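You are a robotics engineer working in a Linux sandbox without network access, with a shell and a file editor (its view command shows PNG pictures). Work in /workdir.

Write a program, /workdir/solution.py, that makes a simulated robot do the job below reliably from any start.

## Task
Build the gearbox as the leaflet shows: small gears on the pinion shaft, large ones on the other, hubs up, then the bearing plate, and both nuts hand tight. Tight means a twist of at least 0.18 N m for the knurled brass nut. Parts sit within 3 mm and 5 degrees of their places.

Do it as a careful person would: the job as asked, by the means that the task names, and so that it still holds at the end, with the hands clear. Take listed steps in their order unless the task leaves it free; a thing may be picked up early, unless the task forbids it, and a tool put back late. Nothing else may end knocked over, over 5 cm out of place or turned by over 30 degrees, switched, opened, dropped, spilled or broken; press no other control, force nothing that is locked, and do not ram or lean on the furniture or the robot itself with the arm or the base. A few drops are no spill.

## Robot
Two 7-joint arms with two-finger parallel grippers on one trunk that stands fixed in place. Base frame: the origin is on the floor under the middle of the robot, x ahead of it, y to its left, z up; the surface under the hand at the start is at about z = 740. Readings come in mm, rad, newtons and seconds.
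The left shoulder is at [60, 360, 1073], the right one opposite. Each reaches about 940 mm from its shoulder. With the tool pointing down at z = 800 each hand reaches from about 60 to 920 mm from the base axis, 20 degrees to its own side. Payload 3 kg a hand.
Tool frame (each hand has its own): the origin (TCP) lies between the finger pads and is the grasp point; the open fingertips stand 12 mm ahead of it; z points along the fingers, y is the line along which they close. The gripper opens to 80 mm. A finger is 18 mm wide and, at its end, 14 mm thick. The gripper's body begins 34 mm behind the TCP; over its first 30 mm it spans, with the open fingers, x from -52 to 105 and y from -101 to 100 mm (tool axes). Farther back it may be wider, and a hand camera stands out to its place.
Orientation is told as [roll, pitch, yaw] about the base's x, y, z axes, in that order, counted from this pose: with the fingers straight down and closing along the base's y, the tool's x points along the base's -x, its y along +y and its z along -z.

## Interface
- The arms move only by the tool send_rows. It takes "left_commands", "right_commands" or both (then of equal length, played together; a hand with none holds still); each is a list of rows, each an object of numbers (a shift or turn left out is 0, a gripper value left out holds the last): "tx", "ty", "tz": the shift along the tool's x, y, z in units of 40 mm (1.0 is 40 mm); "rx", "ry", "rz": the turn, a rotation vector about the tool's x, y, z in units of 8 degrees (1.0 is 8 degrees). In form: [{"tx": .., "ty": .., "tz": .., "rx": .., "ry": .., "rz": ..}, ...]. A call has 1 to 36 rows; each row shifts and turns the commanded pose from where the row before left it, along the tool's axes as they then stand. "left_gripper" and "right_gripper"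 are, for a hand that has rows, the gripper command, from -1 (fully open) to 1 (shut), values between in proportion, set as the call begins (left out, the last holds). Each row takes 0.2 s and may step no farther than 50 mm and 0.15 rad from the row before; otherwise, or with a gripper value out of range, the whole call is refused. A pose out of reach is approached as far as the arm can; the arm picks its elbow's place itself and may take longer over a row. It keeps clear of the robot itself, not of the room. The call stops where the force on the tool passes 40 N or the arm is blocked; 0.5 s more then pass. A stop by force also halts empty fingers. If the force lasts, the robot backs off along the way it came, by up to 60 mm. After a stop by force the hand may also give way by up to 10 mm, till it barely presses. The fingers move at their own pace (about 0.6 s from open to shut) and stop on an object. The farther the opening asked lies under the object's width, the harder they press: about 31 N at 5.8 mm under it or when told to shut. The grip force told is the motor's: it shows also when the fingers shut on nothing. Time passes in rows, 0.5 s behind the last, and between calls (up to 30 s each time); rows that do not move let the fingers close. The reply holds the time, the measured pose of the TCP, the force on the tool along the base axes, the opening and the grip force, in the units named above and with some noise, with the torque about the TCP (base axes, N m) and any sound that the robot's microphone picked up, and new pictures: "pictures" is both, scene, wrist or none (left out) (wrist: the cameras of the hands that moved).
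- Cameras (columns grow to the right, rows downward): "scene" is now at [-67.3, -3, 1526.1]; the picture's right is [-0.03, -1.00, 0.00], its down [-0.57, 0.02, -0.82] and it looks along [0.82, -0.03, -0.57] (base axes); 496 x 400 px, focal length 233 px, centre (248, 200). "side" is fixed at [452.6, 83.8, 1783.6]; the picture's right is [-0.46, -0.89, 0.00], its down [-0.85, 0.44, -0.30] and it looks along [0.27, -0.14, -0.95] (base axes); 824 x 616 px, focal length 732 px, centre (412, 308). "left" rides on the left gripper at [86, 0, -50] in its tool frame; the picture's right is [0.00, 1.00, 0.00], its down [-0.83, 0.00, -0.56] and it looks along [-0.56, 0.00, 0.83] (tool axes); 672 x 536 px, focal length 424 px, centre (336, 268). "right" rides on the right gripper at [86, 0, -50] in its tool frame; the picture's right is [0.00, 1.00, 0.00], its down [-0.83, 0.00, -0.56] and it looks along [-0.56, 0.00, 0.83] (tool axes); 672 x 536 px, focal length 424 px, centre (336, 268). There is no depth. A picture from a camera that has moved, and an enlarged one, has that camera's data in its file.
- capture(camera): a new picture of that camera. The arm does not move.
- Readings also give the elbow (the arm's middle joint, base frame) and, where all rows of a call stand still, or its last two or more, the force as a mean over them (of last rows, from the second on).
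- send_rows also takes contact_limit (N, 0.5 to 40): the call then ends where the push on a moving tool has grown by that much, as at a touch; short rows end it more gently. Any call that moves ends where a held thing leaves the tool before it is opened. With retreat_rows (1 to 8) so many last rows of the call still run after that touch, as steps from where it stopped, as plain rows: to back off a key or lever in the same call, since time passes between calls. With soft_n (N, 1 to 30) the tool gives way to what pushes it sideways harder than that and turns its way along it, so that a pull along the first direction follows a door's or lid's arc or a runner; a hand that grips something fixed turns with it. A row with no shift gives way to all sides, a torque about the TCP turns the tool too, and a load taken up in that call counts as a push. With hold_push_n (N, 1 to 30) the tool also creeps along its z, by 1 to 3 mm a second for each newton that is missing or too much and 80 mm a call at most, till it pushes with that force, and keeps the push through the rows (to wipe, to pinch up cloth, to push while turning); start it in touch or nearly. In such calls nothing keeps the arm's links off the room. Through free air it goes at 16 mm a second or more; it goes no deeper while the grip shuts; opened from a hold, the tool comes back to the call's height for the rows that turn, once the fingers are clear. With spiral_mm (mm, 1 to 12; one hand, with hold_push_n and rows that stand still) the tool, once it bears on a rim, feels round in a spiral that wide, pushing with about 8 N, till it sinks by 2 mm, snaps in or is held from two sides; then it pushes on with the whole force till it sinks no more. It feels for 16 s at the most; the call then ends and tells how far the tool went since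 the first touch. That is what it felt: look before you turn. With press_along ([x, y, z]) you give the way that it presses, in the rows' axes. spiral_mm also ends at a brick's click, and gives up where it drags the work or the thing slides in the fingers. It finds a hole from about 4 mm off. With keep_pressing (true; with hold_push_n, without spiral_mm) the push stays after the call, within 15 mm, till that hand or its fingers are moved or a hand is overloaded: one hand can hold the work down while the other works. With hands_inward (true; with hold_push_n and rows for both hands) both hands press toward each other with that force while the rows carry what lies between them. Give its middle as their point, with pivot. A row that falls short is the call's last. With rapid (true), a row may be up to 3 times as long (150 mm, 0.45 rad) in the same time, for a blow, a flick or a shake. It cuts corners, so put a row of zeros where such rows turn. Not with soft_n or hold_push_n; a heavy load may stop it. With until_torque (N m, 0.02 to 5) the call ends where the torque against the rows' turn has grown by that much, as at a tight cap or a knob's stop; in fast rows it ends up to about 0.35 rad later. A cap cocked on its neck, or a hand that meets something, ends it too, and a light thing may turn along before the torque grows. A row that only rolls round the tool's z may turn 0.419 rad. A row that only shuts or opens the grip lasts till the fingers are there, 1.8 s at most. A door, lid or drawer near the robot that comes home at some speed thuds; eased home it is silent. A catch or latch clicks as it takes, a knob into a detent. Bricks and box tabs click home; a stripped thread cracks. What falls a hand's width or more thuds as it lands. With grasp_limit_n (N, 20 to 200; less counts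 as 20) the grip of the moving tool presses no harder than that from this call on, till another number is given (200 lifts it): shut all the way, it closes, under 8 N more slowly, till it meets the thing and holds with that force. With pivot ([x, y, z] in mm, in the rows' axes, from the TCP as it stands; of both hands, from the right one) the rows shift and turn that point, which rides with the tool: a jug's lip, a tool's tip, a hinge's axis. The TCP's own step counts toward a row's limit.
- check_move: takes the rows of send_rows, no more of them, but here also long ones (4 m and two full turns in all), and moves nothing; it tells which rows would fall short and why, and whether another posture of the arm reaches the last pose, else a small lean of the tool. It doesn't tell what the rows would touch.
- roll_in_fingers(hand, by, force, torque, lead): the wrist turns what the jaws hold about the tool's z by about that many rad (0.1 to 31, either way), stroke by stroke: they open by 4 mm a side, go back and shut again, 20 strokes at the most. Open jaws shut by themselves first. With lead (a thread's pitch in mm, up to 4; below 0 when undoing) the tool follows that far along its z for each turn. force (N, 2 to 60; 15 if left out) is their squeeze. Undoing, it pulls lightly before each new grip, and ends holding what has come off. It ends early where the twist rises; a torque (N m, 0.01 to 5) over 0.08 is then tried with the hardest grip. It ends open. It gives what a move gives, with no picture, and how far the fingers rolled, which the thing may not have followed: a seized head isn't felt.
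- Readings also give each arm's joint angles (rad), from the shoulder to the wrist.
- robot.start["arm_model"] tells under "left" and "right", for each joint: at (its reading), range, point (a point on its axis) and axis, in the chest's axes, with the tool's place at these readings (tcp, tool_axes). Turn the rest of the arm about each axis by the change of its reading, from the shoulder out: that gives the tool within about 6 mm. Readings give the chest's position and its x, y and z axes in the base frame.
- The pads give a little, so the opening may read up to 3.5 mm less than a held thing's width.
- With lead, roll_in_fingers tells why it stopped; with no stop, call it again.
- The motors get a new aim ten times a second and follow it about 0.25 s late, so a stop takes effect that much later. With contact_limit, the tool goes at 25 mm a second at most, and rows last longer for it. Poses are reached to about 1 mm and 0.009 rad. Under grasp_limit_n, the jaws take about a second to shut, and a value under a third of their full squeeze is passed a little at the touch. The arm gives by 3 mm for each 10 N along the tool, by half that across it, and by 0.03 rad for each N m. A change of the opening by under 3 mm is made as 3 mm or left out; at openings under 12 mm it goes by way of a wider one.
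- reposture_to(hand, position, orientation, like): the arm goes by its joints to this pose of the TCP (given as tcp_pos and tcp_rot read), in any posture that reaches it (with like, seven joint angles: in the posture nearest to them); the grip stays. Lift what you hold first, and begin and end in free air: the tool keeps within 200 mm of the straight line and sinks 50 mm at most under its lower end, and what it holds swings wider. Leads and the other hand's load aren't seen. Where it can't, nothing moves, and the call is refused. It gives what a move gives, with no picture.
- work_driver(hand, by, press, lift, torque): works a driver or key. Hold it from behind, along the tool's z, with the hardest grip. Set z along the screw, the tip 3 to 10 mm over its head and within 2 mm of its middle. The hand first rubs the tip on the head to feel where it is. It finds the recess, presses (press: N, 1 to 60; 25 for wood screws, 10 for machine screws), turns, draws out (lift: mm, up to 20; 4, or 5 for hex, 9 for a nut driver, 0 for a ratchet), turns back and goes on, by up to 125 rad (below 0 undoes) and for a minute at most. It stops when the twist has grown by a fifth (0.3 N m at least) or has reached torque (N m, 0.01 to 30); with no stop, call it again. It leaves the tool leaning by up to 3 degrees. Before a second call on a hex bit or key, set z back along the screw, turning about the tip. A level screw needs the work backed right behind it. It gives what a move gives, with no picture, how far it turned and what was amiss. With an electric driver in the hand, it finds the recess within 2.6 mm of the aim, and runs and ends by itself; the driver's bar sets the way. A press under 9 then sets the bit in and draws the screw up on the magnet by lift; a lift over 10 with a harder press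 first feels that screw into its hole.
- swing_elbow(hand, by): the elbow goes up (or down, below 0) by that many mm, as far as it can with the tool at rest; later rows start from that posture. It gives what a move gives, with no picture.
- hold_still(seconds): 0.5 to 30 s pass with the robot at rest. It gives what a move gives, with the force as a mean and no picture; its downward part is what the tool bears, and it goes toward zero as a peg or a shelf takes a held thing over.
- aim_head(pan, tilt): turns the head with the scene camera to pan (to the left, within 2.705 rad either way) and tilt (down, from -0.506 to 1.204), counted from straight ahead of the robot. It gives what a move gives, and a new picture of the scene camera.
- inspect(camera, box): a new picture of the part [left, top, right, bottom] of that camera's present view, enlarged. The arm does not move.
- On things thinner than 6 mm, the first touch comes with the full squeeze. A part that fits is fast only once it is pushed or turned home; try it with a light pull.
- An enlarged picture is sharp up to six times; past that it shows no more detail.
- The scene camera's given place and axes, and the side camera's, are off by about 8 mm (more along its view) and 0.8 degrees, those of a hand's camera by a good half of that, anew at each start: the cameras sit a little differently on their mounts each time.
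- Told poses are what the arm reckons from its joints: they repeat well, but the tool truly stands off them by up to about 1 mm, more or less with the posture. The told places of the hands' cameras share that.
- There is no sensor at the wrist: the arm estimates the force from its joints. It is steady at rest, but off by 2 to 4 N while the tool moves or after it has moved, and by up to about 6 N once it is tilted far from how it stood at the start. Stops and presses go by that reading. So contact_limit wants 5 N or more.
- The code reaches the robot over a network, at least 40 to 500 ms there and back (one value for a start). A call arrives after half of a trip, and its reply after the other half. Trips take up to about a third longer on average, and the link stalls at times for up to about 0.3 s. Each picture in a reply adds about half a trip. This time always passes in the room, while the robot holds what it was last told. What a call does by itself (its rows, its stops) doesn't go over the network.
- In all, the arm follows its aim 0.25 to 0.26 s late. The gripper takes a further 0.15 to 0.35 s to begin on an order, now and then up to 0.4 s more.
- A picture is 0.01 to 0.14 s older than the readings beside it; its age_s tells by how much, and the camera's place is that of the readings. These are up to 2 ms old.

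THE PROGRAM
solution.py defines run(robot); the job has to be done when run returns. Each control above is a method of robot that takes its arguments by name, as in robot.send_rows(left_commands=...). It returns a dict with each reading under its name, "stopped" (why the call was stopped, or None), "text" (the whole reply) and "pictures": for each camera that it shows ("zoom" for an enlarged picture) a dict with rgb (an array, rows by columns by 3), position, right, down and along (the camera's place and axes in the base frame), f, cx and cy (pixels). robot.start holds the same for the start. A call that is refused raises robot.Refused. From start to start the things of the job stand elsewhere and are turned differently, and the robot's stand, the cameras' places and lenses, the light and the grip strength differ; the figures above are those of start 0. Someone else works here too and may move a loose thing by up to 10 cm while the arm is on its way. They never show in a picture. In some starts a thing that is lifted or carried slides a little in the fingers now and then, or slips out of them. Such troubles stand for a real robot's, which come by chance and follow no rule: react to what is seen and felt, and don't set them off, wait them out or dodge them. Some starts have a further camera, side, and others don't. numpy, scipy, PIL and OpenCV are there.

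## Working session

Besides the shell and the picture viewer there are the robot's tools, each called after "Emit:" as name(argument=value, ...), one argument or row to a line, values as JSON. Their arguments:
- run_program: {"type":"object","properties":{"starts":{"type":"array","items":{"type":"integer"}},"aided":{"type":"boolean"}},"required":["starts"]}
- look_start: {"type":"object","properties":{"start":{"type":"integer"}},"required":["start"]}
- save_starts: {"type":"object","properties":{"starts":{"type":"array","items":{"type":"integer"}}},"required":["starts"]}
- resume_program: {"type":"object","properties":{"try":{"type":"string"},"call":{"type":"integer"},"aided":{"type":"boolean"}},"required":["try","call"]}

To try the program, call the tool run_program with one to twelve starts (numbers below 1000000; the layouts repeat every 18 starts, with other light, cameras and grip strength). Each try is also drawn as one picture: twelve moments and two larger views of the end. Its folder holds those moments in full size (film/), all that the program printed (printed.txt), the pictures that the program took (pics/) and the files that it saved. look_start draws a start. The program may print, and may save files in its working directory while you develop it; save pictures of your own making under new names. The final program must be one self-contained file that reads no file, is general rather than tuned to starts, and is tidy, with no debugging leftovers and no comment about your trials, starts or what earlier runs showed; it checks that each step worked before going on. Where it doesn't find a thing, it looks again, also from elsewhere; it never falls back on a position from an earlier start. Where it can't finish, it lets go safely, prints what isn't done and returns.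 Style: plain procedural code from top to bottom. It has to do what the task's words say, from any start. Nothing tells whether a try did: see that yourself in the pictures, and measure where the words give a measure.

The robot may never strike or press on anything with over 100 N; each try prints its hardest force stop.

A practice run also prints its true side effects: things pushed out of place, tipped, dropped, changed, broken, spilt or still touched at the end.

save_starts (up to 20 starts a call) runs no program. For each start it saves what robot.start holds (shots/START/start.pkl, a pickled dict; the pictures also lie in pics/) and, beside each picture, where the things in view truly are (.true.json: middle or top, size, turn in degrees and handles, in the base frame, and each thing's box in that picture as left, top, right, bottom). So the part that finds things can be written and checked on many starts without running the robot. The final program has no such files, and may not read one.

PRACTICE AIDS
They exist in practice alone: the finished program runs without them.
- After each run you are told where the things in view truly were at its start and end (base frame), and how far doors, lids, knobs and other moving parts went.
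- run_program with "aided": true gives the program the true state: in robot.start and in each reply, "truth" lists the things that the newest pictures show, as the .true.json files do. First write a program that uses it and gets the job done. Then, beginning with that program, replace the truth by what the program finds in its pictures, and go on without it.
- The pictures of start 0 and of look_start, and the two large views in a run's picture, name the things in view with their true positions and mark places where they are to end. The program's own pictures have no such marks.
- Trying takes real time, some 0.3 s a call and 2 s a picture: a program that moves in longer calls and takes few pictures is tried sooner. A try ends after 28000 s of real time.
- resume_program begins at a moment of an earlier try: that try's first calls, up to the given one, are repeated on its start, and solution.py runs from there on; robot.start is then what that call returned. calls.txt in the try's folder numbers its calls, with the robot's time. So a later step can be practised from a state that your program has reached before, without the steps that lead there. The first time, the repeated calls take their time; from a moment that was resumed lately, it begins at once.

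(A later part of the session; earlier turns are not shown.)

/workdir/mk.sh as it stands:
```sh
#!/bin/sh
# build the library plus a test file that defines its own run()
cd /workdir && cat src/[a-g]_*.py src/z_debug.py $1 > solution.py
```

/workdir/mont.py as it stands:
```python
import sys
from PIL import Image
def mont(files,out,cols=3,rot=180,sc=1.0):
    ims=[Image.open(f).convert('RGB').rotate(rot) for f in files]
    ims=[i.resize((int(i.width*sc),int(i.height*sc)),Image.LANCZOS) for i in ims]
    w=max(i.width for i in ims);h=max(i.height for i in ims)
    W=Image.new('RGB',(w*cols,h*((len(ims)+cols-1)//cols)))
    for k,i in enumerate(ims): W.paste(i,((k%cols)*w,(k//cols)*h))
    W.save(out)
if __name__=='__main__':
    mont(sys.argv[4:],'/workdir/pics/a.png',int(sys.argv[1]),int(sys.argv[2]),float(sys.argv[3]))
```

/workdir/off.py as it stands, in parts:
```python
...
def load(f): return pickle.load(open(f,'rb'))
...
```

Emit:
run_program(
  starts=[134,135,136,137,138,139,140,141,142,143,144,145],
  aided=false,
)

```text
start 134: the program ran to its end; ended at 925 s after 317 calls; force stops 0; side effects: none; picture: runs/070_start134/film.png
truly, at the start (base frame, mm): pinion shaft middle [841.0, -244.0, 804.0], turned -95.0 degrees; splined shaft middle [835.0, -314.0, 809.0], turned -95.0 degrees; large red marked gear middle [622.0, -242.0, 749.0], turned -53.0 degrees; large yellow marked gear middle [706.0, 182.0, 749.0], turned -89.0 degrees; small yellow marked gear middle [623.0, -345.0, 749.0], turned 112.0 degrees; large green marked gear middle [735.0, -238.0, 749.0], turned -161.0 degrees; small green marked gear middle [602.0, 210.0, 749.0], turned 136.0 degrees; large blue marked gear middle [725.0, -377.0, 749.0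], turned -157.0 degrees; small blue marked gear middle [716.0, 302.0, 749.0], turned 157.0 degrees; bearing plate middle [573.0, -37.0, 746.0], turned -81.0 degrees; knurled brass nut middle [688.0, 13.0, 747.0], turned 21.0 degrees; knurled brass nut middle [778.0, 220.0, 747.0], turned -13.0 degrees
truly, at the end (base frame, mm): pinion shaft middle [760.0, -46.0, 827.0], turned -100.0 degrees; splined shaft middle [760.0, -94.0, 832.0], turned -98.0 degrees; large red marked gear middle [760.0, -94.0, 800.0], turned -3.0 degrees; large yellow marked gear middle [760.0, -94.0, 818.0], turned -31.0 degrees; small yellow marked gear middle [760.0, -46.0, 818.0], turned 164.0 degrees; large green marked gear middle [760.0, -94.0, 836.0], turned -113.0 degrees; small green marked gear middle [760.0, -46.0, 836.0], turned -173.0 degrees; large blue marked gear middle [760.0, -94.0, 854.0], turned -111.0 degrees; small blue marked gear middle [760.0, -46.0, 854.0], turned -156.0 degrees; bearing plate middle [760.0, -75.0, 870.0], turned -90.0 degrees; knurled brass nut middle [760.0, -2.0, 881.0], turned 81.0 degrees; knurled brass nut middle [760.0, -148.0, 881.0], turned 29.0 degrees

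start 135: the program ran to its end; ended at 981 s after 310 calls; force stops 0; side effects: none; picture: runs/070_start135/film.png
truly, at the start (base frame, mm): pinion shaft middle [842.0, -288.0, 804.0], turned -88.0 degrees; splined shaft middle [845.0, -358.0, 809.0], turned -88.0 degrees; large red marked gear middle [609.0, -250.0, 749.0], turned -81.0 degrees; large yellow marked gear middle [690.0, 167.0, 749.0], turned -79.0 degrees; small yellow marked gear middle [635.0, -360.0, 749.0], turned 101.0 degrees; large green marked gear middle [737.0, -238.0, 749.0], turned -157.0 degrees; small green marked gear middle [573.0, 165.0, 749.0], turned 125.0 degrees; large blue marked gear middle [746.0, -359.0, 749.0], turned -163.0 degrees; small blue marked gear middle [641.0, 259.0, 749.0], turned 159.0 degrees; bearing plate middle [591.0, -54.0, 746.0], turned -78.0 degrees; knurled brass nut middle [596.0, 73.0, 747.0], turned -28.0 degrees; knurled brass nut middle [831.0, 201.0, 747.0], turned -6.0 degrees; shaft block middle [844.0, -323.0, 752.0], turned -88.0 degrees
truly, at the end (base frame, mm): pinion shaft middle [760.0, -46.0, 827.0], turned -86.0 degrees; splined shaft middle [760.0, -94.0, 832.0], turned -86.0 degrees; large red marked gear middle [760.0, -94.0, 800.0], turned -40.0 degrees; large yellow marked gear middle [760.0, -94.0, 818.0], turned -34.0 degrees; large green marked gear middle [760.0, -94.0, 836.0], turned -112.0 degrees; small green marked gear middle [760.0, -46.0, 836.0], turned 165.0 degrees; large blue marked gear middle [760.0, -94.0, 854.0], turned -111.0 degrees; small blue marked gear middle [760.0, -46.0, 854.0], turned -156.0 degrees; bearing plate middle [760.0, -75.0, 870.0], turned -90.0 degrees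; knurled brass nut middle [760.0, -148.0, 881.0], turned -6.0 degrees; knurled brass nut middle [760.0, -2.0, 881.0], turned 47.0 degrees; shaft block middle [844.0, -323.0, 752.0], turned -88.0 degrees

start 136: the program ran to its end; ended at 1077 s after 349 calls; force stops 0; side effects: none; picture: runs/070_start136/film.png
truly, at the start (base frame, mm): pinion shaft middle [836.0, -325.0, 804.0], turned -89.0 degrees; splined shaft middle [838.0, -395.0, 809.0], turned -89.0 degrees; large red marked gear middle [608.0, -238.0, 749.0], turned -37.0 degrees; large yellow marked gear middle [728.0, 193.0, 749.0], turned -105.0 degrees; small yellow marked gear middle [579.0, -403.0, 749.0], turned 89.0 degrees; large green marked gear middle [773.0, -217.0, 749.0], turned -156.0 degrees; small green marked gear middle [627.0, 219.0, 749.0], turned 133.0 degrees; large blue marked gear middle [705.0, -372.0, 749.0], turned -160.0 degrees; small blue marked gear middle [652.0, 300.0, 749.0], turned 164.0 degrees; bearing plate middle [649.0, -64.0, 746.0], turned -93.0 degrees; knurled brass nut middle [554.0, -9.0, 747.0], turned 10.0 degrees; knurled brass nut middle [870.0, 242.0, 747.0], turned 36.0 degrees
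truly, at the end (base frame, mm): pinion shaft middle [760.0, -46.0, 827.0], turned -87.0 degrees; splined shaft middle [760.0, -94.0, 832.0], turned -93.0 degrees; large red marked gear middle [760.0, -94.0, 800.0], turned 1.0 degrees; large yellow marked gear middle [760.0, -94.0, 818.0], turned -43.0 degrees; small yellow marked gear middle [760.0, -46.0, 818.0], turned 144.0 degrees; large green marked gear middle [760.0, -94.0, 836.0], turned -157.0 degrees; small green marked gear middle [760.0, -46.0, 836.0], turned 175.0 degrees; large blue marked gear middle [760.0, -94.0, 854.0], turned -110.0 degrees; small blue marked gear middle [760.0, -46.0, 854.0], turned -158.0 degrees; bearing plate middle [760.0, -75.0, 870.0], turned -90.0 degrees; knurled brass nut middle [760.0, -148.0, 881.0], turned 35.0 degrees; knurled brass nut middle [760.0, -2.0, 881.0], turned 90.0 degrees; shaft block middle [837.0, -360.0, 752.0], turned -89.0 degrees

start 137: the program ran to its end; ended at 1030 s after 360 calls; force stops 0; side effects: none; picture: runs/070_start137/film.png
truly, at the start (base frame, mm): pinion shaft middle [849.0, -276.0, 804.0], turned -90.0 degrees; splined shaft middle [849.0, -346.0, 809.0], turned -90.0 degrees; large red marked gear middle [617.0, -253.0, 749.0], turned -100.0 degrees; large yellow marked gear middle [722.0, 174.0, 749.0], turned -132.0 degrees; small yellow marked gear middle [621.0, -345.0, 749.0], turned 95.0 degrees; large green marked gear middle [737.0, -249.0, 749.0], turned -152.0 degrees; small green marked gear middle [598.0, 200.0, 749.0], turned 152.0 degrees; large blue marked gear middle [741.0, -362.0, 749.0], turned -165.0 degrees; small blue marked gear middle [662.0, 291.0, 749.0], turned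 -177.0 degrees; bearing plate middle [627.0, -106.0, 746.0], turned -115.0 degrees; knurled brass nut middle [621.0, 137.0, 747.0], turned 21.0 degrees; knurled brass nut middle [866.0, 121.0, 747.0], turned 30.0 degrees; shaft block middle [849.0, -311.0, 752.0], turned -90.0 degrees
truly, at the end (base frame, mm): pinion shaft middle [760.0, -46.0, 827.0], turned -84.0 degrees; splined shaft middle [760.0, -94.0, 832.0], turned -93.0 degrees; large red marked gear middle [760.0, -94.0, 800.0], turned -63.0 degrees; large yellow marked gear middle [760.0, -94.0, 818.0], turned -75.0 degrees; small yellow marked gear middle [760.0, -46.0, 818.0], turned 133.0 degrees; large green marked gear middle [760.0, -94.0, 836.0], turned -112.0 degrees; small green marked gear middle [760.0, -46.0, 836.0], turned -158.0 degrees; large blue marked gear middle [760.0, -94.0, 854.0], turned -118.0 degrees; small blue marked gear middle [760.0, -46.0, 854.0], turned -133.0 degrees; bearing plate middle [760.0, -75.0, 870.0], turned -90.0 degrees; knurled brass nut middle [760.0, -148.0, 881.0], turned 52.0 degrees; knurled brass nut middle [760.0, -2.0, 881.0], turned 86.0 degrees

start 138: the program ran to its end; ended at 894 s after 338 calls; force stops 0; side effects: none; picture: runs/070_start138/film.png
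truly, at the start (base frame, mm): pinion shaft middle [844.0, -243.0, 804.0], turned -95.0 degrees; splined shaft middle [837.0, -313.0, 809.0], turned -95.0 degrees; large red marked gear middle [607.0, -278.0, 749.0], turned -68.0 degrees; large yellow marked gear middle [733.0, 302.0, 749.0], turned -121.0 degrees; small yellow marked gear middle [678.0, -425.0, 749.0], turned 99.0 degrees; large green marked gear middle [711.0, -206.0, 749.0], turned -151.0 degrees; small green marked gear middle [645.0, 173.0, 749.0], turned 149.0 degrees; large blue marked gear middle [745.0, -333.0, 749.0], turned 165.0 degrees; small blue marked gear middle [723.0, 188.0, 749.0], turned 177.0 degrees; bearing plate middle [626.0, -37.0, 746.0], turned -103.0 degrees; knurled brass nut middle [552.0, 4.0, 747.0], turned 7.0 degrees; knurled brass nut middle [806.0, 196.0, 747.0], turned 10.0 degrees
truly, at the end (base frame, mm): pinion shaft middle [760.0, -46.0, 827.0], turned -95.0 degrees; splined shaft middle [760.0, -94.0, 832.0], turned -101.0 degrees; large red marked gear middle [760.0, -94.0, 800.0], turned -26.0 degrees; large yellow marked gear middle [760.0, -94.0, 818.0], turned -67.0 degrees; small yellow marked gear middle [760.0, -45.0, 818.0], turned 144.0 degrees; large green marked gear middle [760.0, -94.0, 836.0], turned -112.0 degrees; small green marked gear middle [760.0, -46.0, 836.0], turned -140.0 degrees; large blue marked gear middle [760.0, -94.0, 854.0], turned -159.0 degrees; small blue marked gear middle [760.0, -45.0, 854.0], turned -113.0 degrees; bearing plate middle [760.0, -75.0, 870.0], turned -90.0 degrees; knurled brass nut middle [760.0, -148.0, 881.0], turned 28.0 degrees; knurled brass nut middle [760.0, -2.0, 881.0], turned 58.0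 degrees

start 139: the program ran to its end; ended at 928 s after 326 calls; force stops 0; side effects: none; picture: runs/070_start139/film.png
truly, at the start (base frame, mm): pinion shaft middle [853.0, -258.0, 804.0], turned -105.0 degrees; splined shaft middle [835.0, -326.0, 809.0], turned -105.0 degrees; large red marked gear middle [608.0, -251.0, 749.0], turned -76.0 degrees; large yellow marked gear middle [722.0, 210.0, 749.0], turned -132.0 degrees; small yellow marked gear middle [616.0, -358.0, 749.0], turned 68.0 degrees; large green marked gear middle [717.0, -218.0, 749.0], turned -154.0 degrees; small green marked gear middle [579.0, 201.0, 749.0], turned 121.0 degrees; large blue marked gear middle [703.0, -391.0, 749.0], turned -173.0 degrees; small blue marked gear middle [735.0, 332.0, 749.0], turned 128.0 degrees; bearing plate middle [630.0, -76.0, 746.0], turned -81.0 degrees; knurled brass nut middle [606.0, 131.0, 747.0], turned 20.0 degrees; knurled brass nut middle [829.0, 134.0, 747.0], turned 15.0 degrees
truly, at the end (base frame, mm): pinion shaft middle [760.0, -46.0, 827.0], turned -111.0 degrees; splined shaft middle [760.0, -94.0, 832.0], turned -106.0 degrees; large red marked gear middle [760.0, -94.0, 800.0], turned -30.0 degrees; large yellow marked gear middle [760.0, -94.0, 818.0], turned -98.0 degrees; small yellow marked gear middle [760.0, -46.0, 818.0], turned 118.0 degrees; large green marked gear middle [760.0, -94.0, 836.0], turned -110.0 degrees; small green marked gear middle [760.0, -46.0, 836.0], turned 164.0 degrees; large blue marked gear middle [760.0, -94.0, 854.0], turned -126.0 degrees; small blue marked gear middle [760.0, -46.0, 854.0], turned 171.0 degrees; bearing plate middle [761.0, -75.0,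 870.0], turned -90.0 degrees; knurled brass nut middle [760.0, -148.0, 881.0], turned 47.0 degrees; knurled brass nut middle [760.0, -2.0, 881.0], turned 65.0 degrees

start 140: the program ran to its end; ended at 905 s after 327 calls; force stops 0; side effects: none; picture: runs/070_start140/film.png
truly, at the start (base frame, mm): pinion shaft middle [859.0, -258.0, 804.0], turned -110.0 degrees; splined shaft middle [836.0, -324.0, 809.0], turned -110.0 degrees; large red marked gear middle [607.0, -285.0, 749.0], turned -60.0 degrees; large yellow marked gear middle [718.0, 251.0, 749.0], turned -129.0 degrees; small yellow marked gear middle [587.0, -387.0, 749.0], turned 87.0 degrees; large green marked gear middle [729.0, -203.0, 749.0], turned -159.0 degrees; small green marked gear middle [613.0, 157.0, 749.0], turned 147.0 degrees; large blue marked gear middle [715.0, -390.0, 749.0], turned -145.0 degrees; small blue marked gear middle [605.0, 265.0, 749.0], turned 164.0 degrees; bearing plate middle [616.0, -59.0, 746.0], turned -56.0 degrees; knurled brass nut middle [631.0, 78.0, 747.0], turned 25.0 degrees; knurled brass nut middle [699.0, 144.0, 747.0], turned -35.0 degrees
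truly, at the end (base frame, mm): pinion shaft middle [760.0, -46.0, 827.0], turned -112.0 degrees; splined shaft middle [760.0, -94.0, 832.0], turned -111.0 degrees; large red marked gear middle [760.0, -94.0, 800.0], turned -20.0 degrees; large yellow marked gear middle [760.0, -94.0, 818.0], turned -81.0 degrees; small yellow marked gear middle [760.0, -46.0, 818.0], turned 128.0 degrees; large green marked gear middle [760.0, -94.0, 836.0], turned -168.0 degrees; small green marked gear middle [760.0, -46.0, 836.0], turned -151.0 degrees; large blue marked gear middle [760.0, -94.0, 854.0], turned -109.0 degrees; small blue marked gear middle [760.0, -46.0, 854.0], turned -157.0 degrees; bearing plate middle [760.0, -75.0, 870.0], turned -90.0 degrees; knurled brass nut middle [760.0, -2.0, 881.0], turned 80.0 degrees; knurled brass nut middle [760.0, -148.0, 881.0], turned 8.0 degrees

start 141: the program ran to its end; ended at 959 s after 359 calls; force stops 0; side effects: none; picture: runs/070_start141/film.png
truly, at the start (base frame, mm): pinion shaft middle [877.0, -315.0, 804.0], turned -84.0 degrees; splined shaft middle [885.0, -384.0, 809.0], turned -84.0 degrees; large red marked gear middle [622.0, -233.0, 749.0], turned -51.0 degrees; large yellow marked gear middle [746.0, 201.0, 749.0], turned -83.0 degrees; small yellow marked gear middle [660.0, -364.0, 749.0], turned 65.0 degrees; large green marked gear middle [754.0, -245.0, 749.0], turned -170.0 degrees; small green marked gear middle [635.0, 204.0, 749.0], turned 150.0 degrees; large blue marked gear middle [753.0, -378.0, 749.0], turned -138.0 degrees; small blue marked gear middle [682.0, 319.0, 749.0], turned -173.0 degrees; bearing plate middle [629.0, -70.0, 746.0], turned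 -114.0 degrees; knurled brass nut middle [559.0, 71.0, 747.0], turned 4.0 degrees; knurled brass nut middle [839.0, 212.0, 747.0], turned 1.0 degrees
truly, at the end (base frame, mm): pinion shaft middle [760.0, -46.0, 827.0], turned -87.0 degrees; splined shaft middle [760.0, -94.0, 832.0], turned -81.0 degrees; large red marked gear middle [760.0, -94.0, 800.0], turned -10.0 degrees; large yellow marked gear middle [760.0, -94.0, 818.0], turned -23.0 degrees; small yellow marked gear middle [760.0, -46.0, 818.0], turned 105.0 degrees; large green marked gear middle [760.0, -94.0, 836.0], turned -129.0 degrees; small green marked gear middle [760.0, -46.0, 836.0], turned -151.0 degrees; large blue marked gear middle [760.0, -94.0, 854.0], turned -92.0 degrees; small blue marked gear middle [760.0, -46.0, 854.0], turned -128.0 degrees; bearing plate middle [760.0, -75.0, 870.0], turned -90.0 degrees; knurled brass nut middle [760.0, -148.0, 881.0], turned 25.0 degrees; knurled brass nut middle [760.0, -2.0, 881.0], turned 53.0 degrees

start 142: the program ran to its end; ended at 260 s after 137 calls; force stops 0; side effects: gb red large on the floor; picture: runs/070_start142/film.png
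truly, at the start (base frame, mm): pinion shaft middle [884.0, -173.0, 804.0], turned -87.0 degrees; splined shaft middle [888.0, -242.0, 809.0], turned -87.0 degrees; large red marked gear middle [595.0, -260.0, 749.0], turned -74.0 degrees; large yellow marked gear middle [719.0, 183.0, 749.0], turned -77.0 degrees; small yellow marked gear middle [639.0, -381.0, 749.0], turned 122.0 degrees; large green marked gear middle [727.0, -205.0, 749.0], turned -169.0 degrees; small green marked gear middle [634.0, 207.0, 749.0], turned 140.0 degrees; large blue marked gear middle [728.0, -340.0, 749.0], turned -153.0 degrees; small blue marked gear middle [721.0, 337.0, 749.0], turned 130.0 degrees; bearing plate middle [636.0, -53.0, 746.0], turned -121.0 degrees; knurled brass nut middle [615.0, 83.0, 747.0], turned -5.0 degrees; knurled brass nut middle [780.0, 267.0, 747.0], turned 0.0 degrees; shaft block middle [886.0, -208.0, 752.0], turned -87.0 degrees
truly, at the end (base frame, mm): pinion shaft middle [760.0, -46.0, 827.0], turned -99.0 degrees; splined shaft middle [760.0, -94.0, 832.0], turned -89.0 degrees; large red marked gear middle [-850.0, -1453.0, 9.0], turned 42.0 degrees; large yellow marked gear middle [719.0, 183.0, 749.0], turned -77.0 degrees; small yellow marked gear middle [639.0, -381.0, 749.0], turned 122.0 degrees; large green marked gear middle [727.0, -205.0, 749.0], turned -169.0 degrees; small green marked gear middle [634.0, 207.0, 749.0], turned 140.0 degrees; large blue marked gear middle [728.0, -340.0, 749.0], turned -153.0 degrees; small blue marked gear middle [721.0, 337.0, 749.0], turned 130.0 degrees; bearing plate middle [636.0, -53.0, 746.0], turned -121.0 degrees; knurled brass nut middle [615.0, 83.0, 747.0], turned -5.0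 degrees; knurled brass nut middle [780.0, 267.0, 747.0], turned 0.0 degrees
Stopped, as the large red gear is not to be found. Not fitted: large red gear, large yellow gear, small yellow gear, large green gear, small green gear, large blue gear, small blue gear, bearing plate, first nut, second nut

start 143: the program ran to its end; ended at 995 s after 355 calls; force stops 0; side effects: none; picture: runs/070_start143/film.png
truly, at the start (base frame, mm): pinion shaft middle [848.0, -305.0, 804.0], turned -68.0 degrees; splined shaft middle [874.0, -370.0, 809.0], turned -68.0 degrees; large red marked gear middle [606.0, -283.0, 749.0], turned -66.0 degrees; large yellow marked gear middle [708.0, 169.0, 749.0], turned -109.0 degrees; small yellow marked gear middle [587.0, -373.0, 749.0], turned 90.0 degrees; large green marked gear middle [720.0, -243.0, 749.0], turned -142.0 degrees; small green marked gear middle [609.0, 223.0, 749.0], turned 137.0 degrees; large blue marked gear middle [739.0, -341.0, 749.0], turned -160.0 degrees; small blue marked gear middle [724.0, 274.0, 749.0], turned 171.0 degrees; bearing plate middle [616.0, -66.0, 746.0], turned -82.0 degrees; knurled brass nut middle [661.0, 81.0, 747.0], turned -18.0 degrees; knurled brass nut middle [844.0, 211.0, 747.0], turned -33.0 degrees
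truly, at the end (base frame, mm): pinion shaft middle [760.0, -46.0, 827.0], turned -62.0 degrees; splined shaft middle [760.0, -94.0, 832.0], turned -69.0 degrees; large red marked gear middle [760.0, -94.0, 800.0], turned -29.0 degrees; large yellow marked gear middle [760.0, -94.0, 818.0], turned -67.0 degrees; small yellow marked gear middle [760.0, -46.0, 818.0], turned 143.0 degrees; large green marked gear middle [760.0, -94.0, 836.0], turned -95.0 degrees; small green marked gear middle [760.0, -46.0, 836.0], turned 177.0 degrees; large blue marked gear middle [760.0, -94.0, 854.0], turned -116.0 degrees; small blue marked gear middle [760.0, -46.0, 854.0], turned -131.0 degrees; bearing plate middle [760.0, -75.0, 870.0], turned -90.0 degrees; knurled brass nut middle [760.0, -148.0, 881.0], turned 56.0 degrees; knurled brass nut middle [760.0, -2.0, 881.0], turned 15.0 degrees

start 144: the program ran to its end; ended at 1044 s after 391 calls; force stops 0; side effects: none; picture: runs/070_start144/film.png
truly, at the start (base frame, mm): pinion shaft middle [855.0, -272.0, 804.0], turned -106.0 degrees; splined shaft middle [836.0, -339.0, 809.0], turned -106.0 degrees; large red marked gear middle [610.0, -265.0, 749.0], turned -63.0 degrees; large yellow marked gear middle [729.0, 220.0, 749.0], turned -114.0 degrees; small yellow marked gear middle [588.0, -374.0, 749.0], turned 106.0 degrees; large green marked gear middle [729.0, -214.0, 749.0], turned -147.0 degrees; small green marked gear middle [599.0, 206.0, 749.0], turned 134.0 degrees; large blue marked gear middle [717.0, -313.0, 749.0], turned -157.0 degrees; small blue marked gear middle [602.0, 299.0, 749.0], turned 171.0 degrees; bearing plate middle [629.0, -44.0, 746.0], turned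 -85.0 degrees; knurled brass nut middle [606.0, 116.0, 747.0], turned -13.0 degrees; knurled brass nut middle [895.0, 175.0, 747.0], turned -5.0 degrees
truly, at the end (base frame, mm): pinion shaft middle [760.0, -46.0, 827.0], turned -105.0 degrees; splined shaft middle [760.0, -94.0, 832.0], turned -107.0 degrees; large red marked gear middle [760.0, -94.0, 800.0], turned -23.0 degrees; large yellow marked gear middle [760.0, -94.0, 818.0], turned -67.0 degrees; small yellow marked gear middle [760.0, -46.0, 818.0], turned 166.0 degrees; large green marked gear middle [760.0, -94.0, 836.0], turned -113.0 degrees; small green marked gear middle [760.0, -46.0, 836.0], turned -173.0 degrees; large blue marked gear middle [760.0, -94.0, 854.0], turned -111.0 degrees; small blue marked gear middle [760.0, -46.0, 854.0], turned -157.0 degrees; bearing plate middle [761.0, -75.0, 870.0], turned -90.0 degrees; knurled brass nut middle [760.0, -148.0, 881.0], turned 15.0 degrees; knurled brass nut middle [760.0, -2.0, 881.0], turned 45.0 degrees

start 145: the program ran to its end; ended at 200 s after 103 calls; force stops 0; side effects: gb input is still touched; picture: runs/070_start145/film.png
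truly, at the start (base frame, mm): pinion shaft middle [887.0, -235.0, 804.0], turned -87.0 degrees; splined shaft middle [890.0, -305.0, 809.0], turned -87.0 degrees; large red marked gear middle [609.0, -213.0, 749.0], turned -58.0 degrees; large yellow marked gear middle [698.0, 169.0, 749.0], turned -106.0 degrees; small yellow marked gear middle [629.0, -318.0, 749.0], turned 63.0 degrees; large green marked gear middle [780.0, -245.0, 749.0], turned -171.0 degrees; small green marked gear middle [581.0, 186.0, 749.0], turned 140.0 degrees; large blue marked gear middle [786.0, -346.0, 749.0], turned -142.0 degrees; small blue marked gear middle [714.0, 327.0, 749.0], turned 152.0 degrees; bearing plate middle [644.0, -37.0, 746.0], turned -98.0 degrees; knurled brass nut middle [580.0, -33.0, 747.0], turned 10.0 degrees; knurled brass nut middle [773.0, 150.0, 747.0], turned 13.0 degrees
truly, at the end (base frame, mm): pinion shaft middle [881.0, -235.0, 850.0], turned -71.0 degrees; splined shaft middle [760.0, -94.0, 832.0], turned -84.0 degrees; large red marked gear middle [609.0, -213.0, 749.0], turned -58.0 degrees; large yellow marked gear middle [698.0, 169.0, 749.0], turned -106.0 degrees; small yellow marked gear middle [629.0, -318.0, 749.0], turned 63.0 degrees; large green marked gear middle [780.0, -245.0, 749.0], turned -171.0 degrees; small green marked gear middle [581.0, 186.0, 749.0], turned 140.0 degrees; large blue marked gear middle [786.0, -346.0, 749.0], turned -142.0 degrees; small blue marked gear middle [714.0, 327.0, 749.0], turned 152.0 degrees; bearing plate middle [644.0, -37.0, 746.0], turned -98.0 degrees; knurled brass nut middle [580.0, -33.0, 747.0], turned 10.0 degrees; knurled brass nut middle [773.0, 150.0, 747.0], turned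 13.0 degrees; shaft block middle [888.0, -270.0, 752.0], turned -87.0 degrees; leaflet middle [1058.0, 74.0, 873.0], turned -90.0 degrees; moly paste tub middle [1140.0, -570.0, 780.0], turned -77.0 degrees
Stopped, as the pinion shaft cannot be set down. Not fitted: pinion shaft, large red gear, large yellow gear, small yellow gear, large green gear, small green gear, large blue gear, small blue gear, bearing plate, first nut, second nut
The hands are not clear, as the pinion shaft cannot be set down.
```

View /workdir/runs/070_start142/film.png

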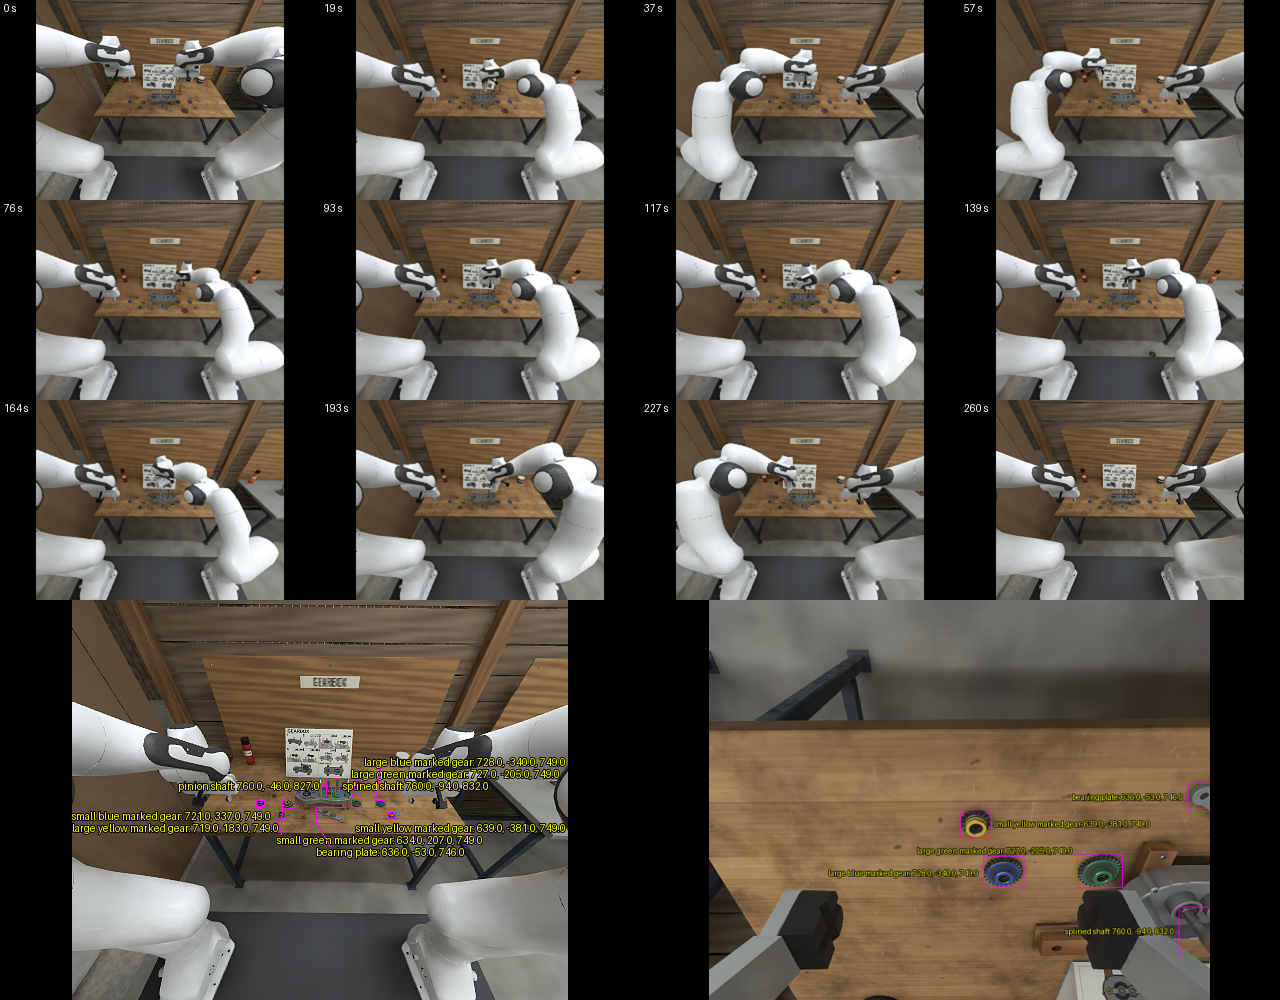

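```bash
cd /workdir && ls runs/070_start142 runs/070_start142/pics | head -70 | tr '\n' ' '; echo; sed -n '66,100p' runs/070_start142/calls.txt | cut -c1-200
```

```text
runs/070_start142: calls.txt film film.png pics printed.txt solution.py  runs/070_start142/pics: 000_left.json 000_left.png 000_right.json 000_right.png 000_scene.json 000_scene.png 000_side.json 000_side.png 003_right.json 003_right.png 006_right.json 006_right.png 008_right.json 008_right.png 011_right.json 011_right.png 013_right.json 013_right.png 016_right.json 016_right.png 018_right.json 018_right.png 021_right.json 021_right.png 025_left.json 025_left.png 027_left.json 027_left.png 030_left.json 030_left.png 033_left.json 033_left.png 035_left.json 035_left.png 038_left.json 038_left.png 040_left.json 040_left.png 043_left.json 043_left.png 047_right.json 047_right.png 050_right.json 050_right.png 052_right.json 052_right.png 059_right.json 059_right.png 061_right.json 061_right.png 073_right.json 073_right.png 079_right.json 079_right.png 082_right.json 082_right.png 093_right.json 093_right.png 095_right.json 095_right.png 100_right.json 
66 114.1 s send_rows
67 115.8 s send_rows
68 117.0 s send_rows
69 118.5 s send_rows
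70 121.1 s send_rows
71 122.0 s send_rows
72 124.7 s send_rows
73 125.5 s send_rows
74 128.9 s send_rows
75 129.8 s send_rows
76 131.8 s send_rows
77 133.0 s send_rows
78 134.3 s send_rows
79 135.2 s send_rows
80 138.7 s send_rows
81 139.6 s send_rows
82 143.0 s send_rows
83 145.6 s send_rows
84 146.4 s send_rows
85 147.5 s send_rows
86 148.8 s send_rows
87 149.7 s send_rows
88 151.7 s send_rows
89 152.5 s send_rows
90 155.3 s send_rows
91 156.2 s send_rows
92 158.0 s send_rows
93 158.9 s send_rows
94 162.9 s send_rows
95 163.8 s send_rows
96 168.0 s send_rows
97 168.8 s send_rows
98 171.7 s send_rows
99 172.6 s send_rows
100 176.2 s send_rows
```

```bash
cd /workdir && ls runs/070_start142/pics/*right.png | sed 's/.*\///' | tr '\n' ' '; ls runs/070_start142/film; cat mkres.py; cat xr.py | head -40
```

```text
000_right.png 003_right.png 006_right.png 008_right.png 011_right.png 013_right.png 016_right.png 018_right.png 021_right.png 047_right.png 050_right.png 052_right.png 059_right.png 061_right.png 073_right.png 079_right.png 082_right.png 093_right.png 095_right.png 100_right.png 103_right.png 110_right.png 112_right.png 115_right.png 117_right.png 119_right.png 122_right.png 124_right.png 127_right.png 129_right.png 132_right.png 134_right.png 136_right.png 139_right.png 163_right.png 165_right.png 167_right.png 00_0s.png
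01_19s.png
02_37s.png
03_57s.png
04_76s.png
05_93s.png
06_117s.png
07_139s.png
08_164s.png
09_193s.png
10_227s.png
11_260s.png
# mkres.py RUN PKL LOSTNAME extra.py : solution that resumes with the state in a kept view
import sys,pickle,base64,glob,os
run,pk,extra=sys.argv[1:4]
d=pickle.load(open(sorted(glob.glob(f'runs/{run}/{pk}*.pkl'))[0],'rb'))
st={k:d[k] for k in ('mount','gains','housing','poses','block','leaflet','fitted')};st['stood']=d['sockets']
open('xr.py','w').write(f'''
def learn_bench():
    import base64
    state.update(_pk.loads(base64.b64decode({base64.b64encode(pickle.dumps(st))!r})), working='right')
    _done.extend(state['fitted']); state['fitted'] = []
_done = []
_fp = fit_part
def fit_part(name):
    if name in _done: return True
    if {extra}: raise RuntimeError('the test is over')
    return _fp(name)
''')
os.system('sh mk.sh xr.py')

def learn_bench():
    import base64
    state.update(_pk.loads(base64.b64decode(b'gASVvQ4AAAAAAAB9lCiMBW1vdW50lH2UKIwEbGVmdJSMFm51bXB5Ll9jb3JlLm11bHRpYXJyYXmUjAxfcmVjb25zdHJ1Y3SUk5SMBW51bXB5lIwHbmRhcnJheZSTlEsAhZRDAWKUh5RSlChLAUsGhZRoB4wFZHR5cGWUk5SMAmY4lImIh5RSlChLA4wBPJROTk5K/////0r/////SwB0lGKJQzBG8J4tgwnZP5RCF19tv9c/NJNoAe3mGUCf2tMXaWZ+P+tYdts28WY/WAh6uVNbfr+UdJRijAVyaWdodJRoBmgJSwCFlGgLh5RSlChLAUsGhZRoE4lDMNpxXQlHVArAu0MfGpMcEMAtXqabyAgXQC4STcTYoWK/aBHxDaQiY7911dd/5SCGP5R0lGJ1jAVnYWluc5R9lChoA2gGaAlLAIWUaAuHlFKUKEsBSwOFlGgTiUMY/aPbmILQ7z+/gP4C+gvwP7+A/gL6C/A/lHSUYmgYaAZoCUsAhZRoC4eUUpQoSwFLA4WUaBOJQxgDXCRnfS/wP1K8QCbFC/A/pp2DNUuM7z+UdJRidYwHaG91c2luZ5RoBmgJSwCFlGgLh5RSlChLAUsDhZRoE4lDGHBTydYIw4dAgiGov6OIV8AAAAAAACCHQJR0lGJoBmgJSwCFlGgLh5RSlChLAUsDSwOGlGgTiUNIhn+7RFEQYD+T89L3+//vvwAAAAAAAAAAkvPS9/v/7z+Af7tEURBgPwAAAAAAAAAAAAAAAAAAAAAAAAAAAAAAAP///////+8/lHSUYoaUjAVwb3Nlc5R9lCiMCnNlY29uZCBudXSUaAZoCUsAhZRoC4eUUpQoSwFLA4WUaBOJQxgW2ZLpwaOHQBbXIM8rq25ATCba//8fh0CUdJRiaAZoCUsAhZRoC4eUUpQoSwFLA0sDhpRoE4lDSAAAAAAAAPA/LlilrCB+ITxe29ZFI8AQPiMCHVDdkvc7AAAAAAAA8D9IZ6nhCIYDvl7b1kUjwBC+SGep4QiGAz4AAAAAAADwP5R0lGKGlIwNc3BsaW5lZCBzaGFmdJRoBmgJSwCFlGgLh5RSlChLAUsDhZRoE4lDGHBTydYIw4dAgiGov6OIV8AAAAAAABiIQJR0lGJoBmgJSwCFlGgLh5RSlChLAUsDSwOGlGgTiUNIhn+7RFEQYD+T89L3+//vvwAAAAAAAAAAkvPS9/v/7z+Af7tEURBgPwAAAAAAAAAAAAAAAAAAAAAAAAAAAAAAAP///////+8/lHSUYoaUjAxwaW5pb24gc2hhZnSUaAZoCUsAhZRoC4eUUpQoSwFLA4WUaBOJQxg6jJiaycOHQFYMcoVKEUfAAAAAAAAYiECUdJRiaAZoCUsAhZRoC4eUUpQoSwFLA0sDhpRoE4lDSIZ/u0RREGA/k/PS9/v/778AAAAAAAAAAJLz0vf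7/+8/gH+7RFEQYD8AAAAAAAAAAAAAAAAAAAAAAAAAAAAAAAD////////vP5R0lGKGlIwObGFyZ2UgcmVkIGdlYXKUaAZoCUsAhZRoC4eUUpQoSwFLA4WUaBOJQxhwU8nWCMOHQIIhqL+jiFfAAAAAAAC4iECUdJRiaAZoCUsAhZRoC4eUUpQoSwFLA0sDhpRoE4lDSIZ/u0RREGA/k/PS9/v/778AAAAAAAAAAJLz0vf7/+8/gH+7RFEQYD8AAAAAAAAAAAAAAAAAAAAAAAAAAAAAAAD////////vP5R0lGKGlIwRbGFyZ2UgeWVsbG93IGdlYXKUaAZoCUsAhZRoC4eUUpQoSwFLA4WUaBOJQxhwU8nWCMOHQIIhqL+jiFfAAAAAAABIiUCUdJRiaAZoCUsAhZRoC4eUUpQoSwFLA0sDhpRoE4lDSIZ/u0RREGA/k/PS9/v/778AAAAAAAAAAJLz0vf7/+8/gH+7RFEQYD8AAAAAAAAAAAAAAAAAAAAAAAAAAAAAAAD////////vP5R0lGKGlIwRc21hbGwgeWVsbG93IGdlYXKUaAZoCUsAhZRoC4eUUpQoSwFLA4WUaBOJQxg6jJiaycOHQFYMcoVKEUfAAAAAAABIiUCUdJRiaAZoCUsAhZRoC4eUUpQoSwFLA0sDhpRoE4lDSIZ/u0RREGA/k/PS9/v/778AAAAAAAAAAJLz0vf7/+8/gH+7RFEQYD8AAAAAAAAAAAAAAAAAAAAAAAAAAAAAAAD////////vP5R0lGKGlIwQbGFyZ2UgZ3JlZW4gZ2VhcpRoBmgJSwCFlGgLh5RSlChLAUsDhZRoE4lDGHBTydYIw4dAgiGov6OIV8AAAAAAANiJQJR0lGJoBmgJSwCFlGgLh5RSlChLAUsDSwOGlGgTiUNIhn+7RFEQYD+T89L3+//vvwAAAAAAAAAAkvPS9/v/7z+Af7tEURBgPwAAAAAAAAAAAAAAAAAAAAAAAAAAAAAAAP///////+8/lHSUYoaUjBBzbWFsbCBncmVlbiBnZWFylGgGaAlLAIWUaAuHlFKUKEsBSwOFlGgTiUMYOoyYmsnDh0BWDHKFShFHwAAAAAAA2IlAlHSUYmgGaAlLAIWUaAuHlFKUKEsBSwNLA4aUaBOJQ0iGf7tEURBgP5Pz0vf7/++/AAAAAAAAAACS89L3+//vP4B/u0RREGA/AAAAAAAAAAAAAAAAAAAAAAAAAAAAAAAA////////7z+UdJRihpSMD2xhcmdlIGJsdWUgZ2VhcpRoBmgJSwCFlGgLh5RSlChLAUsDhZRoE4lDGHBTydYIw4dAgiGov6OIV8AAAAAAAGiKQJR0lGJoBmgJSwCFlGgLh5RSlChLAUsDSwOGlGgTiUNIhn+7RFEQYD+T89L3+//vvwAAAAAAAAAAkvPS9/v/7z+Af7tEURBgPwAAAAAAAAAAAAAAAAAAAAAAAAAAAAAAAP///////+8/lHSUYoaUjA9zbWFsbCBibHVlIGdlYXKUaAZoCUsAhZRoC4eUUpQoSwFLA4WUaBOJQxg6jJiaycOHQFYMcoVKEUfAAAAAAABoikCUdJRiaAZoCUsAhZRoC4eUUpQoSwFLA0sDhpRoE4lDSIZ/u0RREGA/k/PS9/v/778AAAAAAAAAAJLz0vf7/+8/gH+7RFEQYD8AAAAAAAAAAAAAAAAAAAAAAAAAAAAAAAD////////vP5R0lGKGlIwJZmlyc3QgbnV0lGgGaAlLAIWUaAuHlFKUKEsBSwOFlGgTiUMY/w7eBkO8hECd2surobpXQB0rw///H4dAlHSUYmgGaAlLAIWUaAuHlFKUKEsBSwNLA4aUaBOJQ0gAAAAAAADwPy0S63AVHFU8ELfVZQ9X+T1+ImbIcv5cvAAAAAAAAPA/FO8sSKvpMz4Qt9VlD1f5vRTvLEir6TO+AAAAAAAA8D+UdJRihpR1jAVibG9ja5RoBmgJSwCFlGgLh5RSlChLAUsDhZRoE4lDGD5sS1CCsopApPhPqliTcsAAAAAAACCHQJR0lGJoBmgJSwCFlGgLh5RSlChLAUsDSwOGlGgTiUNIPSG345vJ0r9Tk3bqE5fuvwAAAAAAAAAAU5N26hOX7j89Ibfjm8nSvwAAAAAAAAAAAAAAAAAAAAAAAAAAAAAAAAAAAAAAAPA/lHSUYoaUjAdsZWFmbGV0lGgGaAlLAIWUaAuHlFKUKEsBS2dLAoaUaBCMAmY0lImIh5RSlChLA2gUTk5OSv////9K/////0sAdJRiiUI4AwAAAMCHRAAAZEMAwIdEACBYQwDAh0QAQExDAMCHRABgQEMAwIdEAIA0QwDAh0QAoChDAMCHRADAHEMAwIdEAOAQQwDAh0QAAAVDAMCHRABA8kIAwId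EAIDaQgDAh0QAwMJCAMCHRAAAq0IAwIdEAECTQgDAh0QAAHdCAMCHRACAR0IAwIdEAAAYQgDAh0QAANFBAMCHRAAAZEEAwIdEAAAYQADAh0QAABjBAMCHRAAAq8EAwIdEAAAFwgDAh0QAgDTCAMCHRAAAZMIAwIdEAMCJwgDAh0QAgKHCAMCHRABAucIAwIdEAADRwgDAh0QAwOjCAMCHRABAAMMAwIdEACAMwwCAeUQAAHRDAEB8RAAAckMAAH9EAABwQwDggEQAAG5DAECCRAAAbEMAoINEAABqQwAAhUQAAGhDAGCGRAAAZkMAgHJEAAB4Q1XVdESrqnZDqyp3RFVVdUMAgG5EAAB4QwCAcEQAAHhDAIBtRAAAZEMAAG5EAABuQwCAYEQAANjCwvJgRN3TwMKEZWFEuqepwkfYYUSWe5LCCUtiROaedsLLvWJEoEZIwo0wY0RY7hnCT6NjRCQs18ESFmREMPd0wdSIZERgWG7AlvtkRACW+0BYbmVEEJabQRrhZUSgRvhB3VNmRJR7KkKfxmZE3NNYQmE5Z0QQloNCI6xnRDTCmkLmHmhEWO6xQqiRaER6GslCagRpRJ5G4EIsd2lEwHL3Qu7paURyTwdDsVxqRITlEkNzz2pElnseQzVCa0SoESpD97RrRLinNUO5J2xEyj1BQ3yabETc00xDPg1tRO5pWEMAgF9EAAAMw1XVX0RVVQHDqypgRFVV7cIAgF9EAAAgwwCAX0QAABbDAIBlRAAAKMMAgGNEVVUlwwCAYUSrqiLDAIB/RAAAOMNynHxE5Dg2w+S4eUTHcTTDVdV2RKuqMsPH8XNEjuMwwzkOcURyHC/DqypuRFVVLcMcR2tEOY4rw45jaEQcxynDAECDRAAAPMNVFYJEq6o6w6vqgERVVTnDAMCGRAAAPMNVlYVEAAA8w6tqhEQAADzDAECHRAAANMMAwIdEAAAYw1WVh0RVVSHDq2qHRKuqKsOUdJRijAZmaXR0ZWSUXZQoaEtoWWhnaHVog2iRaJ9orWi7ZYwFc3Rvb2SUfZQoaFloBmgJSwCFlGgLh5RSlChLAUsDhZRoE4lDGIFrhkZiYIpAyXOnCnp8cMAAAAAAAGCHQJR0lGJoS2gGaAlLAIWUaAuHlFKUKEsBSwOFlGgTiUMY/GwQWqIEi0B/ffhJN6p0wAAAAAAAYIdAlHSUYnV1Lg==')), working='right')
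    state['fitted'].append('bearing plate'); state['poses']['bearing plate'] = seat_of('bearing plate'); state['poses'].pop('first nut')
    _done.extend(state['fitted']); state['fitted'] = []
_done = []
_fp = fit_part
def fit_part(name):
    if name in _done: return True
    log('truth', truth_all())
    if name == 'second nut': raise RuntimeError('the test is over')
    return _fp(name)
```

```bash
cd /workdir && P=runs/070_start142/pics; for n in 073 079 082 093 095 100 103 110 112; do python -c "
import json;d=json.load(open('$P/${n}_right.json'));print('$n',d.get('position'),d.get('time_s'))"; done; python mont.py 3 180 0.62 $P/093_right.png $P/095_right.png $P/100_right.png $P/103_right.png $P/110_right.png $P/112_right.png
```

```text
073 [789.5, -194.4, 936.4] None
079 [789.4, -193.4, 901.1] None
082 [662.2, -46.5, 921.5] None
093 [532.0, -320.8, 885.1] None
095 [532.1, -321.2, 836.7] None
100 [532.4, -320.9, 839.4] None
103 [758.3, -181.8, 982.7] None
110 [624.0, -94.7, 987.4] None
112 [645.1, -181.1, 1007.2] None
```

View /workdir/pics/a.png

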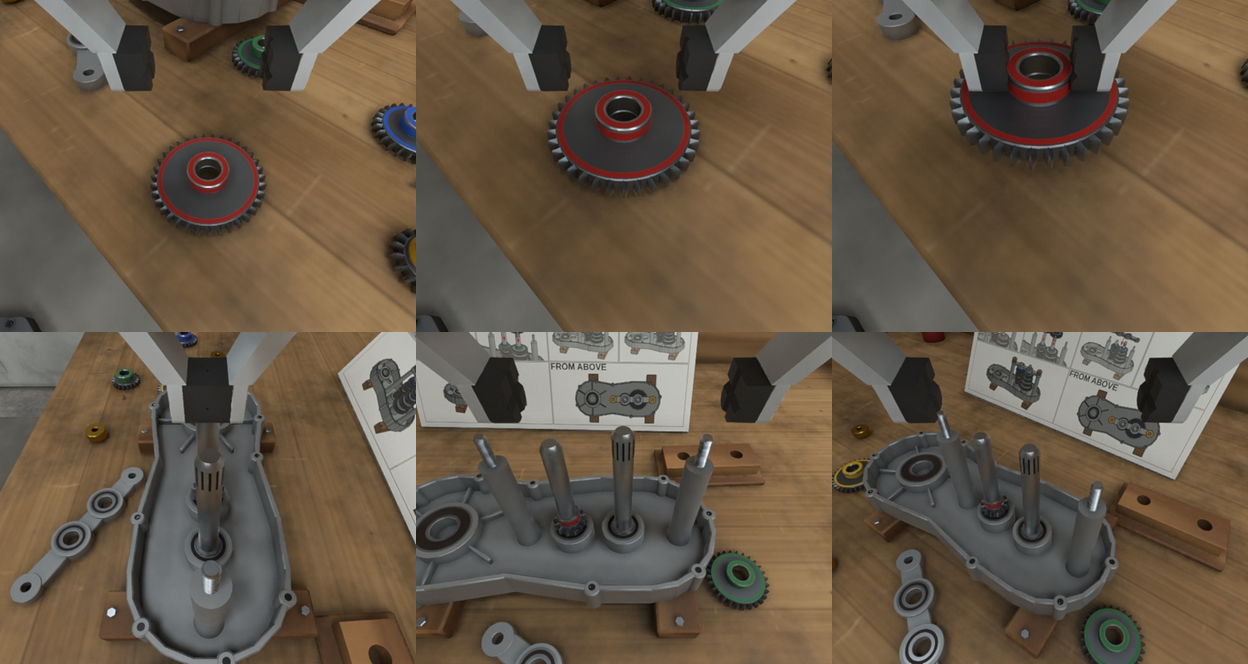

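```bash
cd /workdir && cat > x12.py <<'E'

_fit_part = fit_part
def fit_part(name):
    if name == 'large yellow gear': raise RuntimeError('the test is over')
    return _fit_part(name)
E
sh mk.sh x12.py
```

```text
(no output)
```

Emit:
run_program(
  starts=[142,145],
  aided=true,
)

```text
start 142: the program ran to its end; ended at 159 s after 90 calls; force stops 0; side effects: none; picture: runs/071_start142/film.png
truly, at the start (base frame, mm): pinion shaft middle [884.0, -173.0, 804.0], turned -87.0 degrees; splined shaft middle [888.0, -242.0, 809.0], turned -87.0 degrees; large red marked gear middle [595.0, -260.0, 749.0], turned -74.0 degrees; large yellow marked gear middle [719.0, 183.0, 749.0], turned -77.0 degrees; small yellow marked gear middle [639.0, -381.0, 749.0], turned 122.0 degrees; large green marked gear middle [727.0, -205.0, 749.0], turned -169.0 degrees; small green marked gear middle [634.0, 207.0, 749.0], turned 140.0 degrees; large blue marked gear middle [728.0, -340.0, 749.0], turned -153.0 degrees; small blue marked gear middle [721.0, 337.0, 749.0], turned 130.0 degrees; bearing plate middle [636.0, -53.0, 746.0], turned -121.0 degrees; knurled brass nut middle [615.0, 83.0, 747.0], turned -5.0 degrees; knurled brass nut middle [780.0, 267.0, 747.0], turned 0.0 degrees; shaft block middle [886.0, -208.0, 752.0], turned -87.0 degrees
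truly, at the end (base frame, mm): pinion shaft middle [760.0, -46.0, 827.0], turned -96.0 degrees; splined shaft middle [760.0, -94.0, 832.0], turned -91.0 degrees; large red marked gear middle [760.0, -94.0, 800.0], turned -27.0 degrees; large yellow marked gear middle [719.0, 183.0, 749.0], turned -77.0 degrees; small yellow marked gear middle [639.0, -381.0, 749.0], turned 122.0 degrees; large green marked gear middle [727.0, -205.0, 749.0], turned -169.0 degrees; small green marked gear middle [634.0, 207.0, 749.0], turned 140.0 degrees; large blue marked gear middle [728.0, -340.0, 749.0], turned -153.0 degrees; small blue marked gear middle [721.0, 337.0, 749.0], turned 130.0 degrees; bearing plate middle [636.0, -53.0, 746.0], turned -121.0 degrees; knurled brass nut middle [615.0, 83.0, 747.0], turned -5.0 degrees; knurled brass nut middle [780.0, 267.0, 747.0], turned 0.0 degrees
Stopped, as the test is over. Not fitted: large yellow gear, small yellow gear, large green gear, small green gear, large blue gear, small blue gear, bearing plate, first nut, second nut

start 145: the program ran to its end; ended at 163 s after 90 calls; force stops 0; side effects: none; picture: runs/071_start145/film.png
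truly, at the start (base frame, mm): pinion shaft middle [887.0, -235.0, 804.0], turned -87.0 degrees; splined shaft middle [890.0, -305.0, 809.0], turned -87.0 degrees; large red marked gear middle [609.0, -213.0, 749.0], turned -58.0 degrees; large yellow marked gear middle [698.0, 169.0, 749.0], turned -106.0 degrees; small yellow marked gear middle [629.0, -318.0, 749.0], turned 63.0 degrees; large green marked gear middle [780.0, -245.0, 749.0], turned -171.0 degrees; small green marked gear middle [581.0, 186.0, 749.0], turned 140.0 degrees; large blue marked gear middle [786.0, -346.0, 749.0], turned -142.0 degrees; small blue marked gear middle [714.0, 327.0, 749.0], turned 152.0 degrees; bearing plate middle [644.0, -37.0, 746.0], turned -98.0 degrees; knurled brass nut middle [580.0, -33.0, 747.0], turned 10.0 degrees; knurled brass nut middle [773.0, 150.0, 747.0], turned 13.0 degrees
truly, at the end (base frame, mm): pinion shaft middle [760.0, -46.0, 827.0], turned -88.0 degrees; splined shaft middle [760.0, -94.0, 832.0], turned -82.0 degrees; large red marked gear middle [760.0, -94.0, 800.0], turned -19.0 degrees; large yellow marked gear middle [698.0, 169.0, 749.0], turned -106.0 degrees; small yellow marked gear middle [629.0, -318.0, 749.0], turned 63.0 degrees; large green marked gear middle [780.0, -245.0, 749.0], turned -171.0 degrees; small green marked gear middle [581.0, 186.0, 749.0], turned 140.0 degrees; large blue marked gear middle [786.0, -346.0, 749.0], turned -142.0 degrees; small blue marked gear middle [714.0, 327.0, 749.0], turned 152.0 degrees; bearing plate middle [644.0, -37.0, 746.0], turned -98.0 degrees; knurled brass nut middle [580.0, -33.0, 747.0], turned 10.0 degrees; knurled brass nut middle [773.0, 150.0, 747.0], turned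 13.0 degrees
Stopped, as the test is over. Not fitted: large yellow gear, small yellow gear, large green gear, small green gear, large blue gear, small blue gear, bearing plate, first nut, second nut
```

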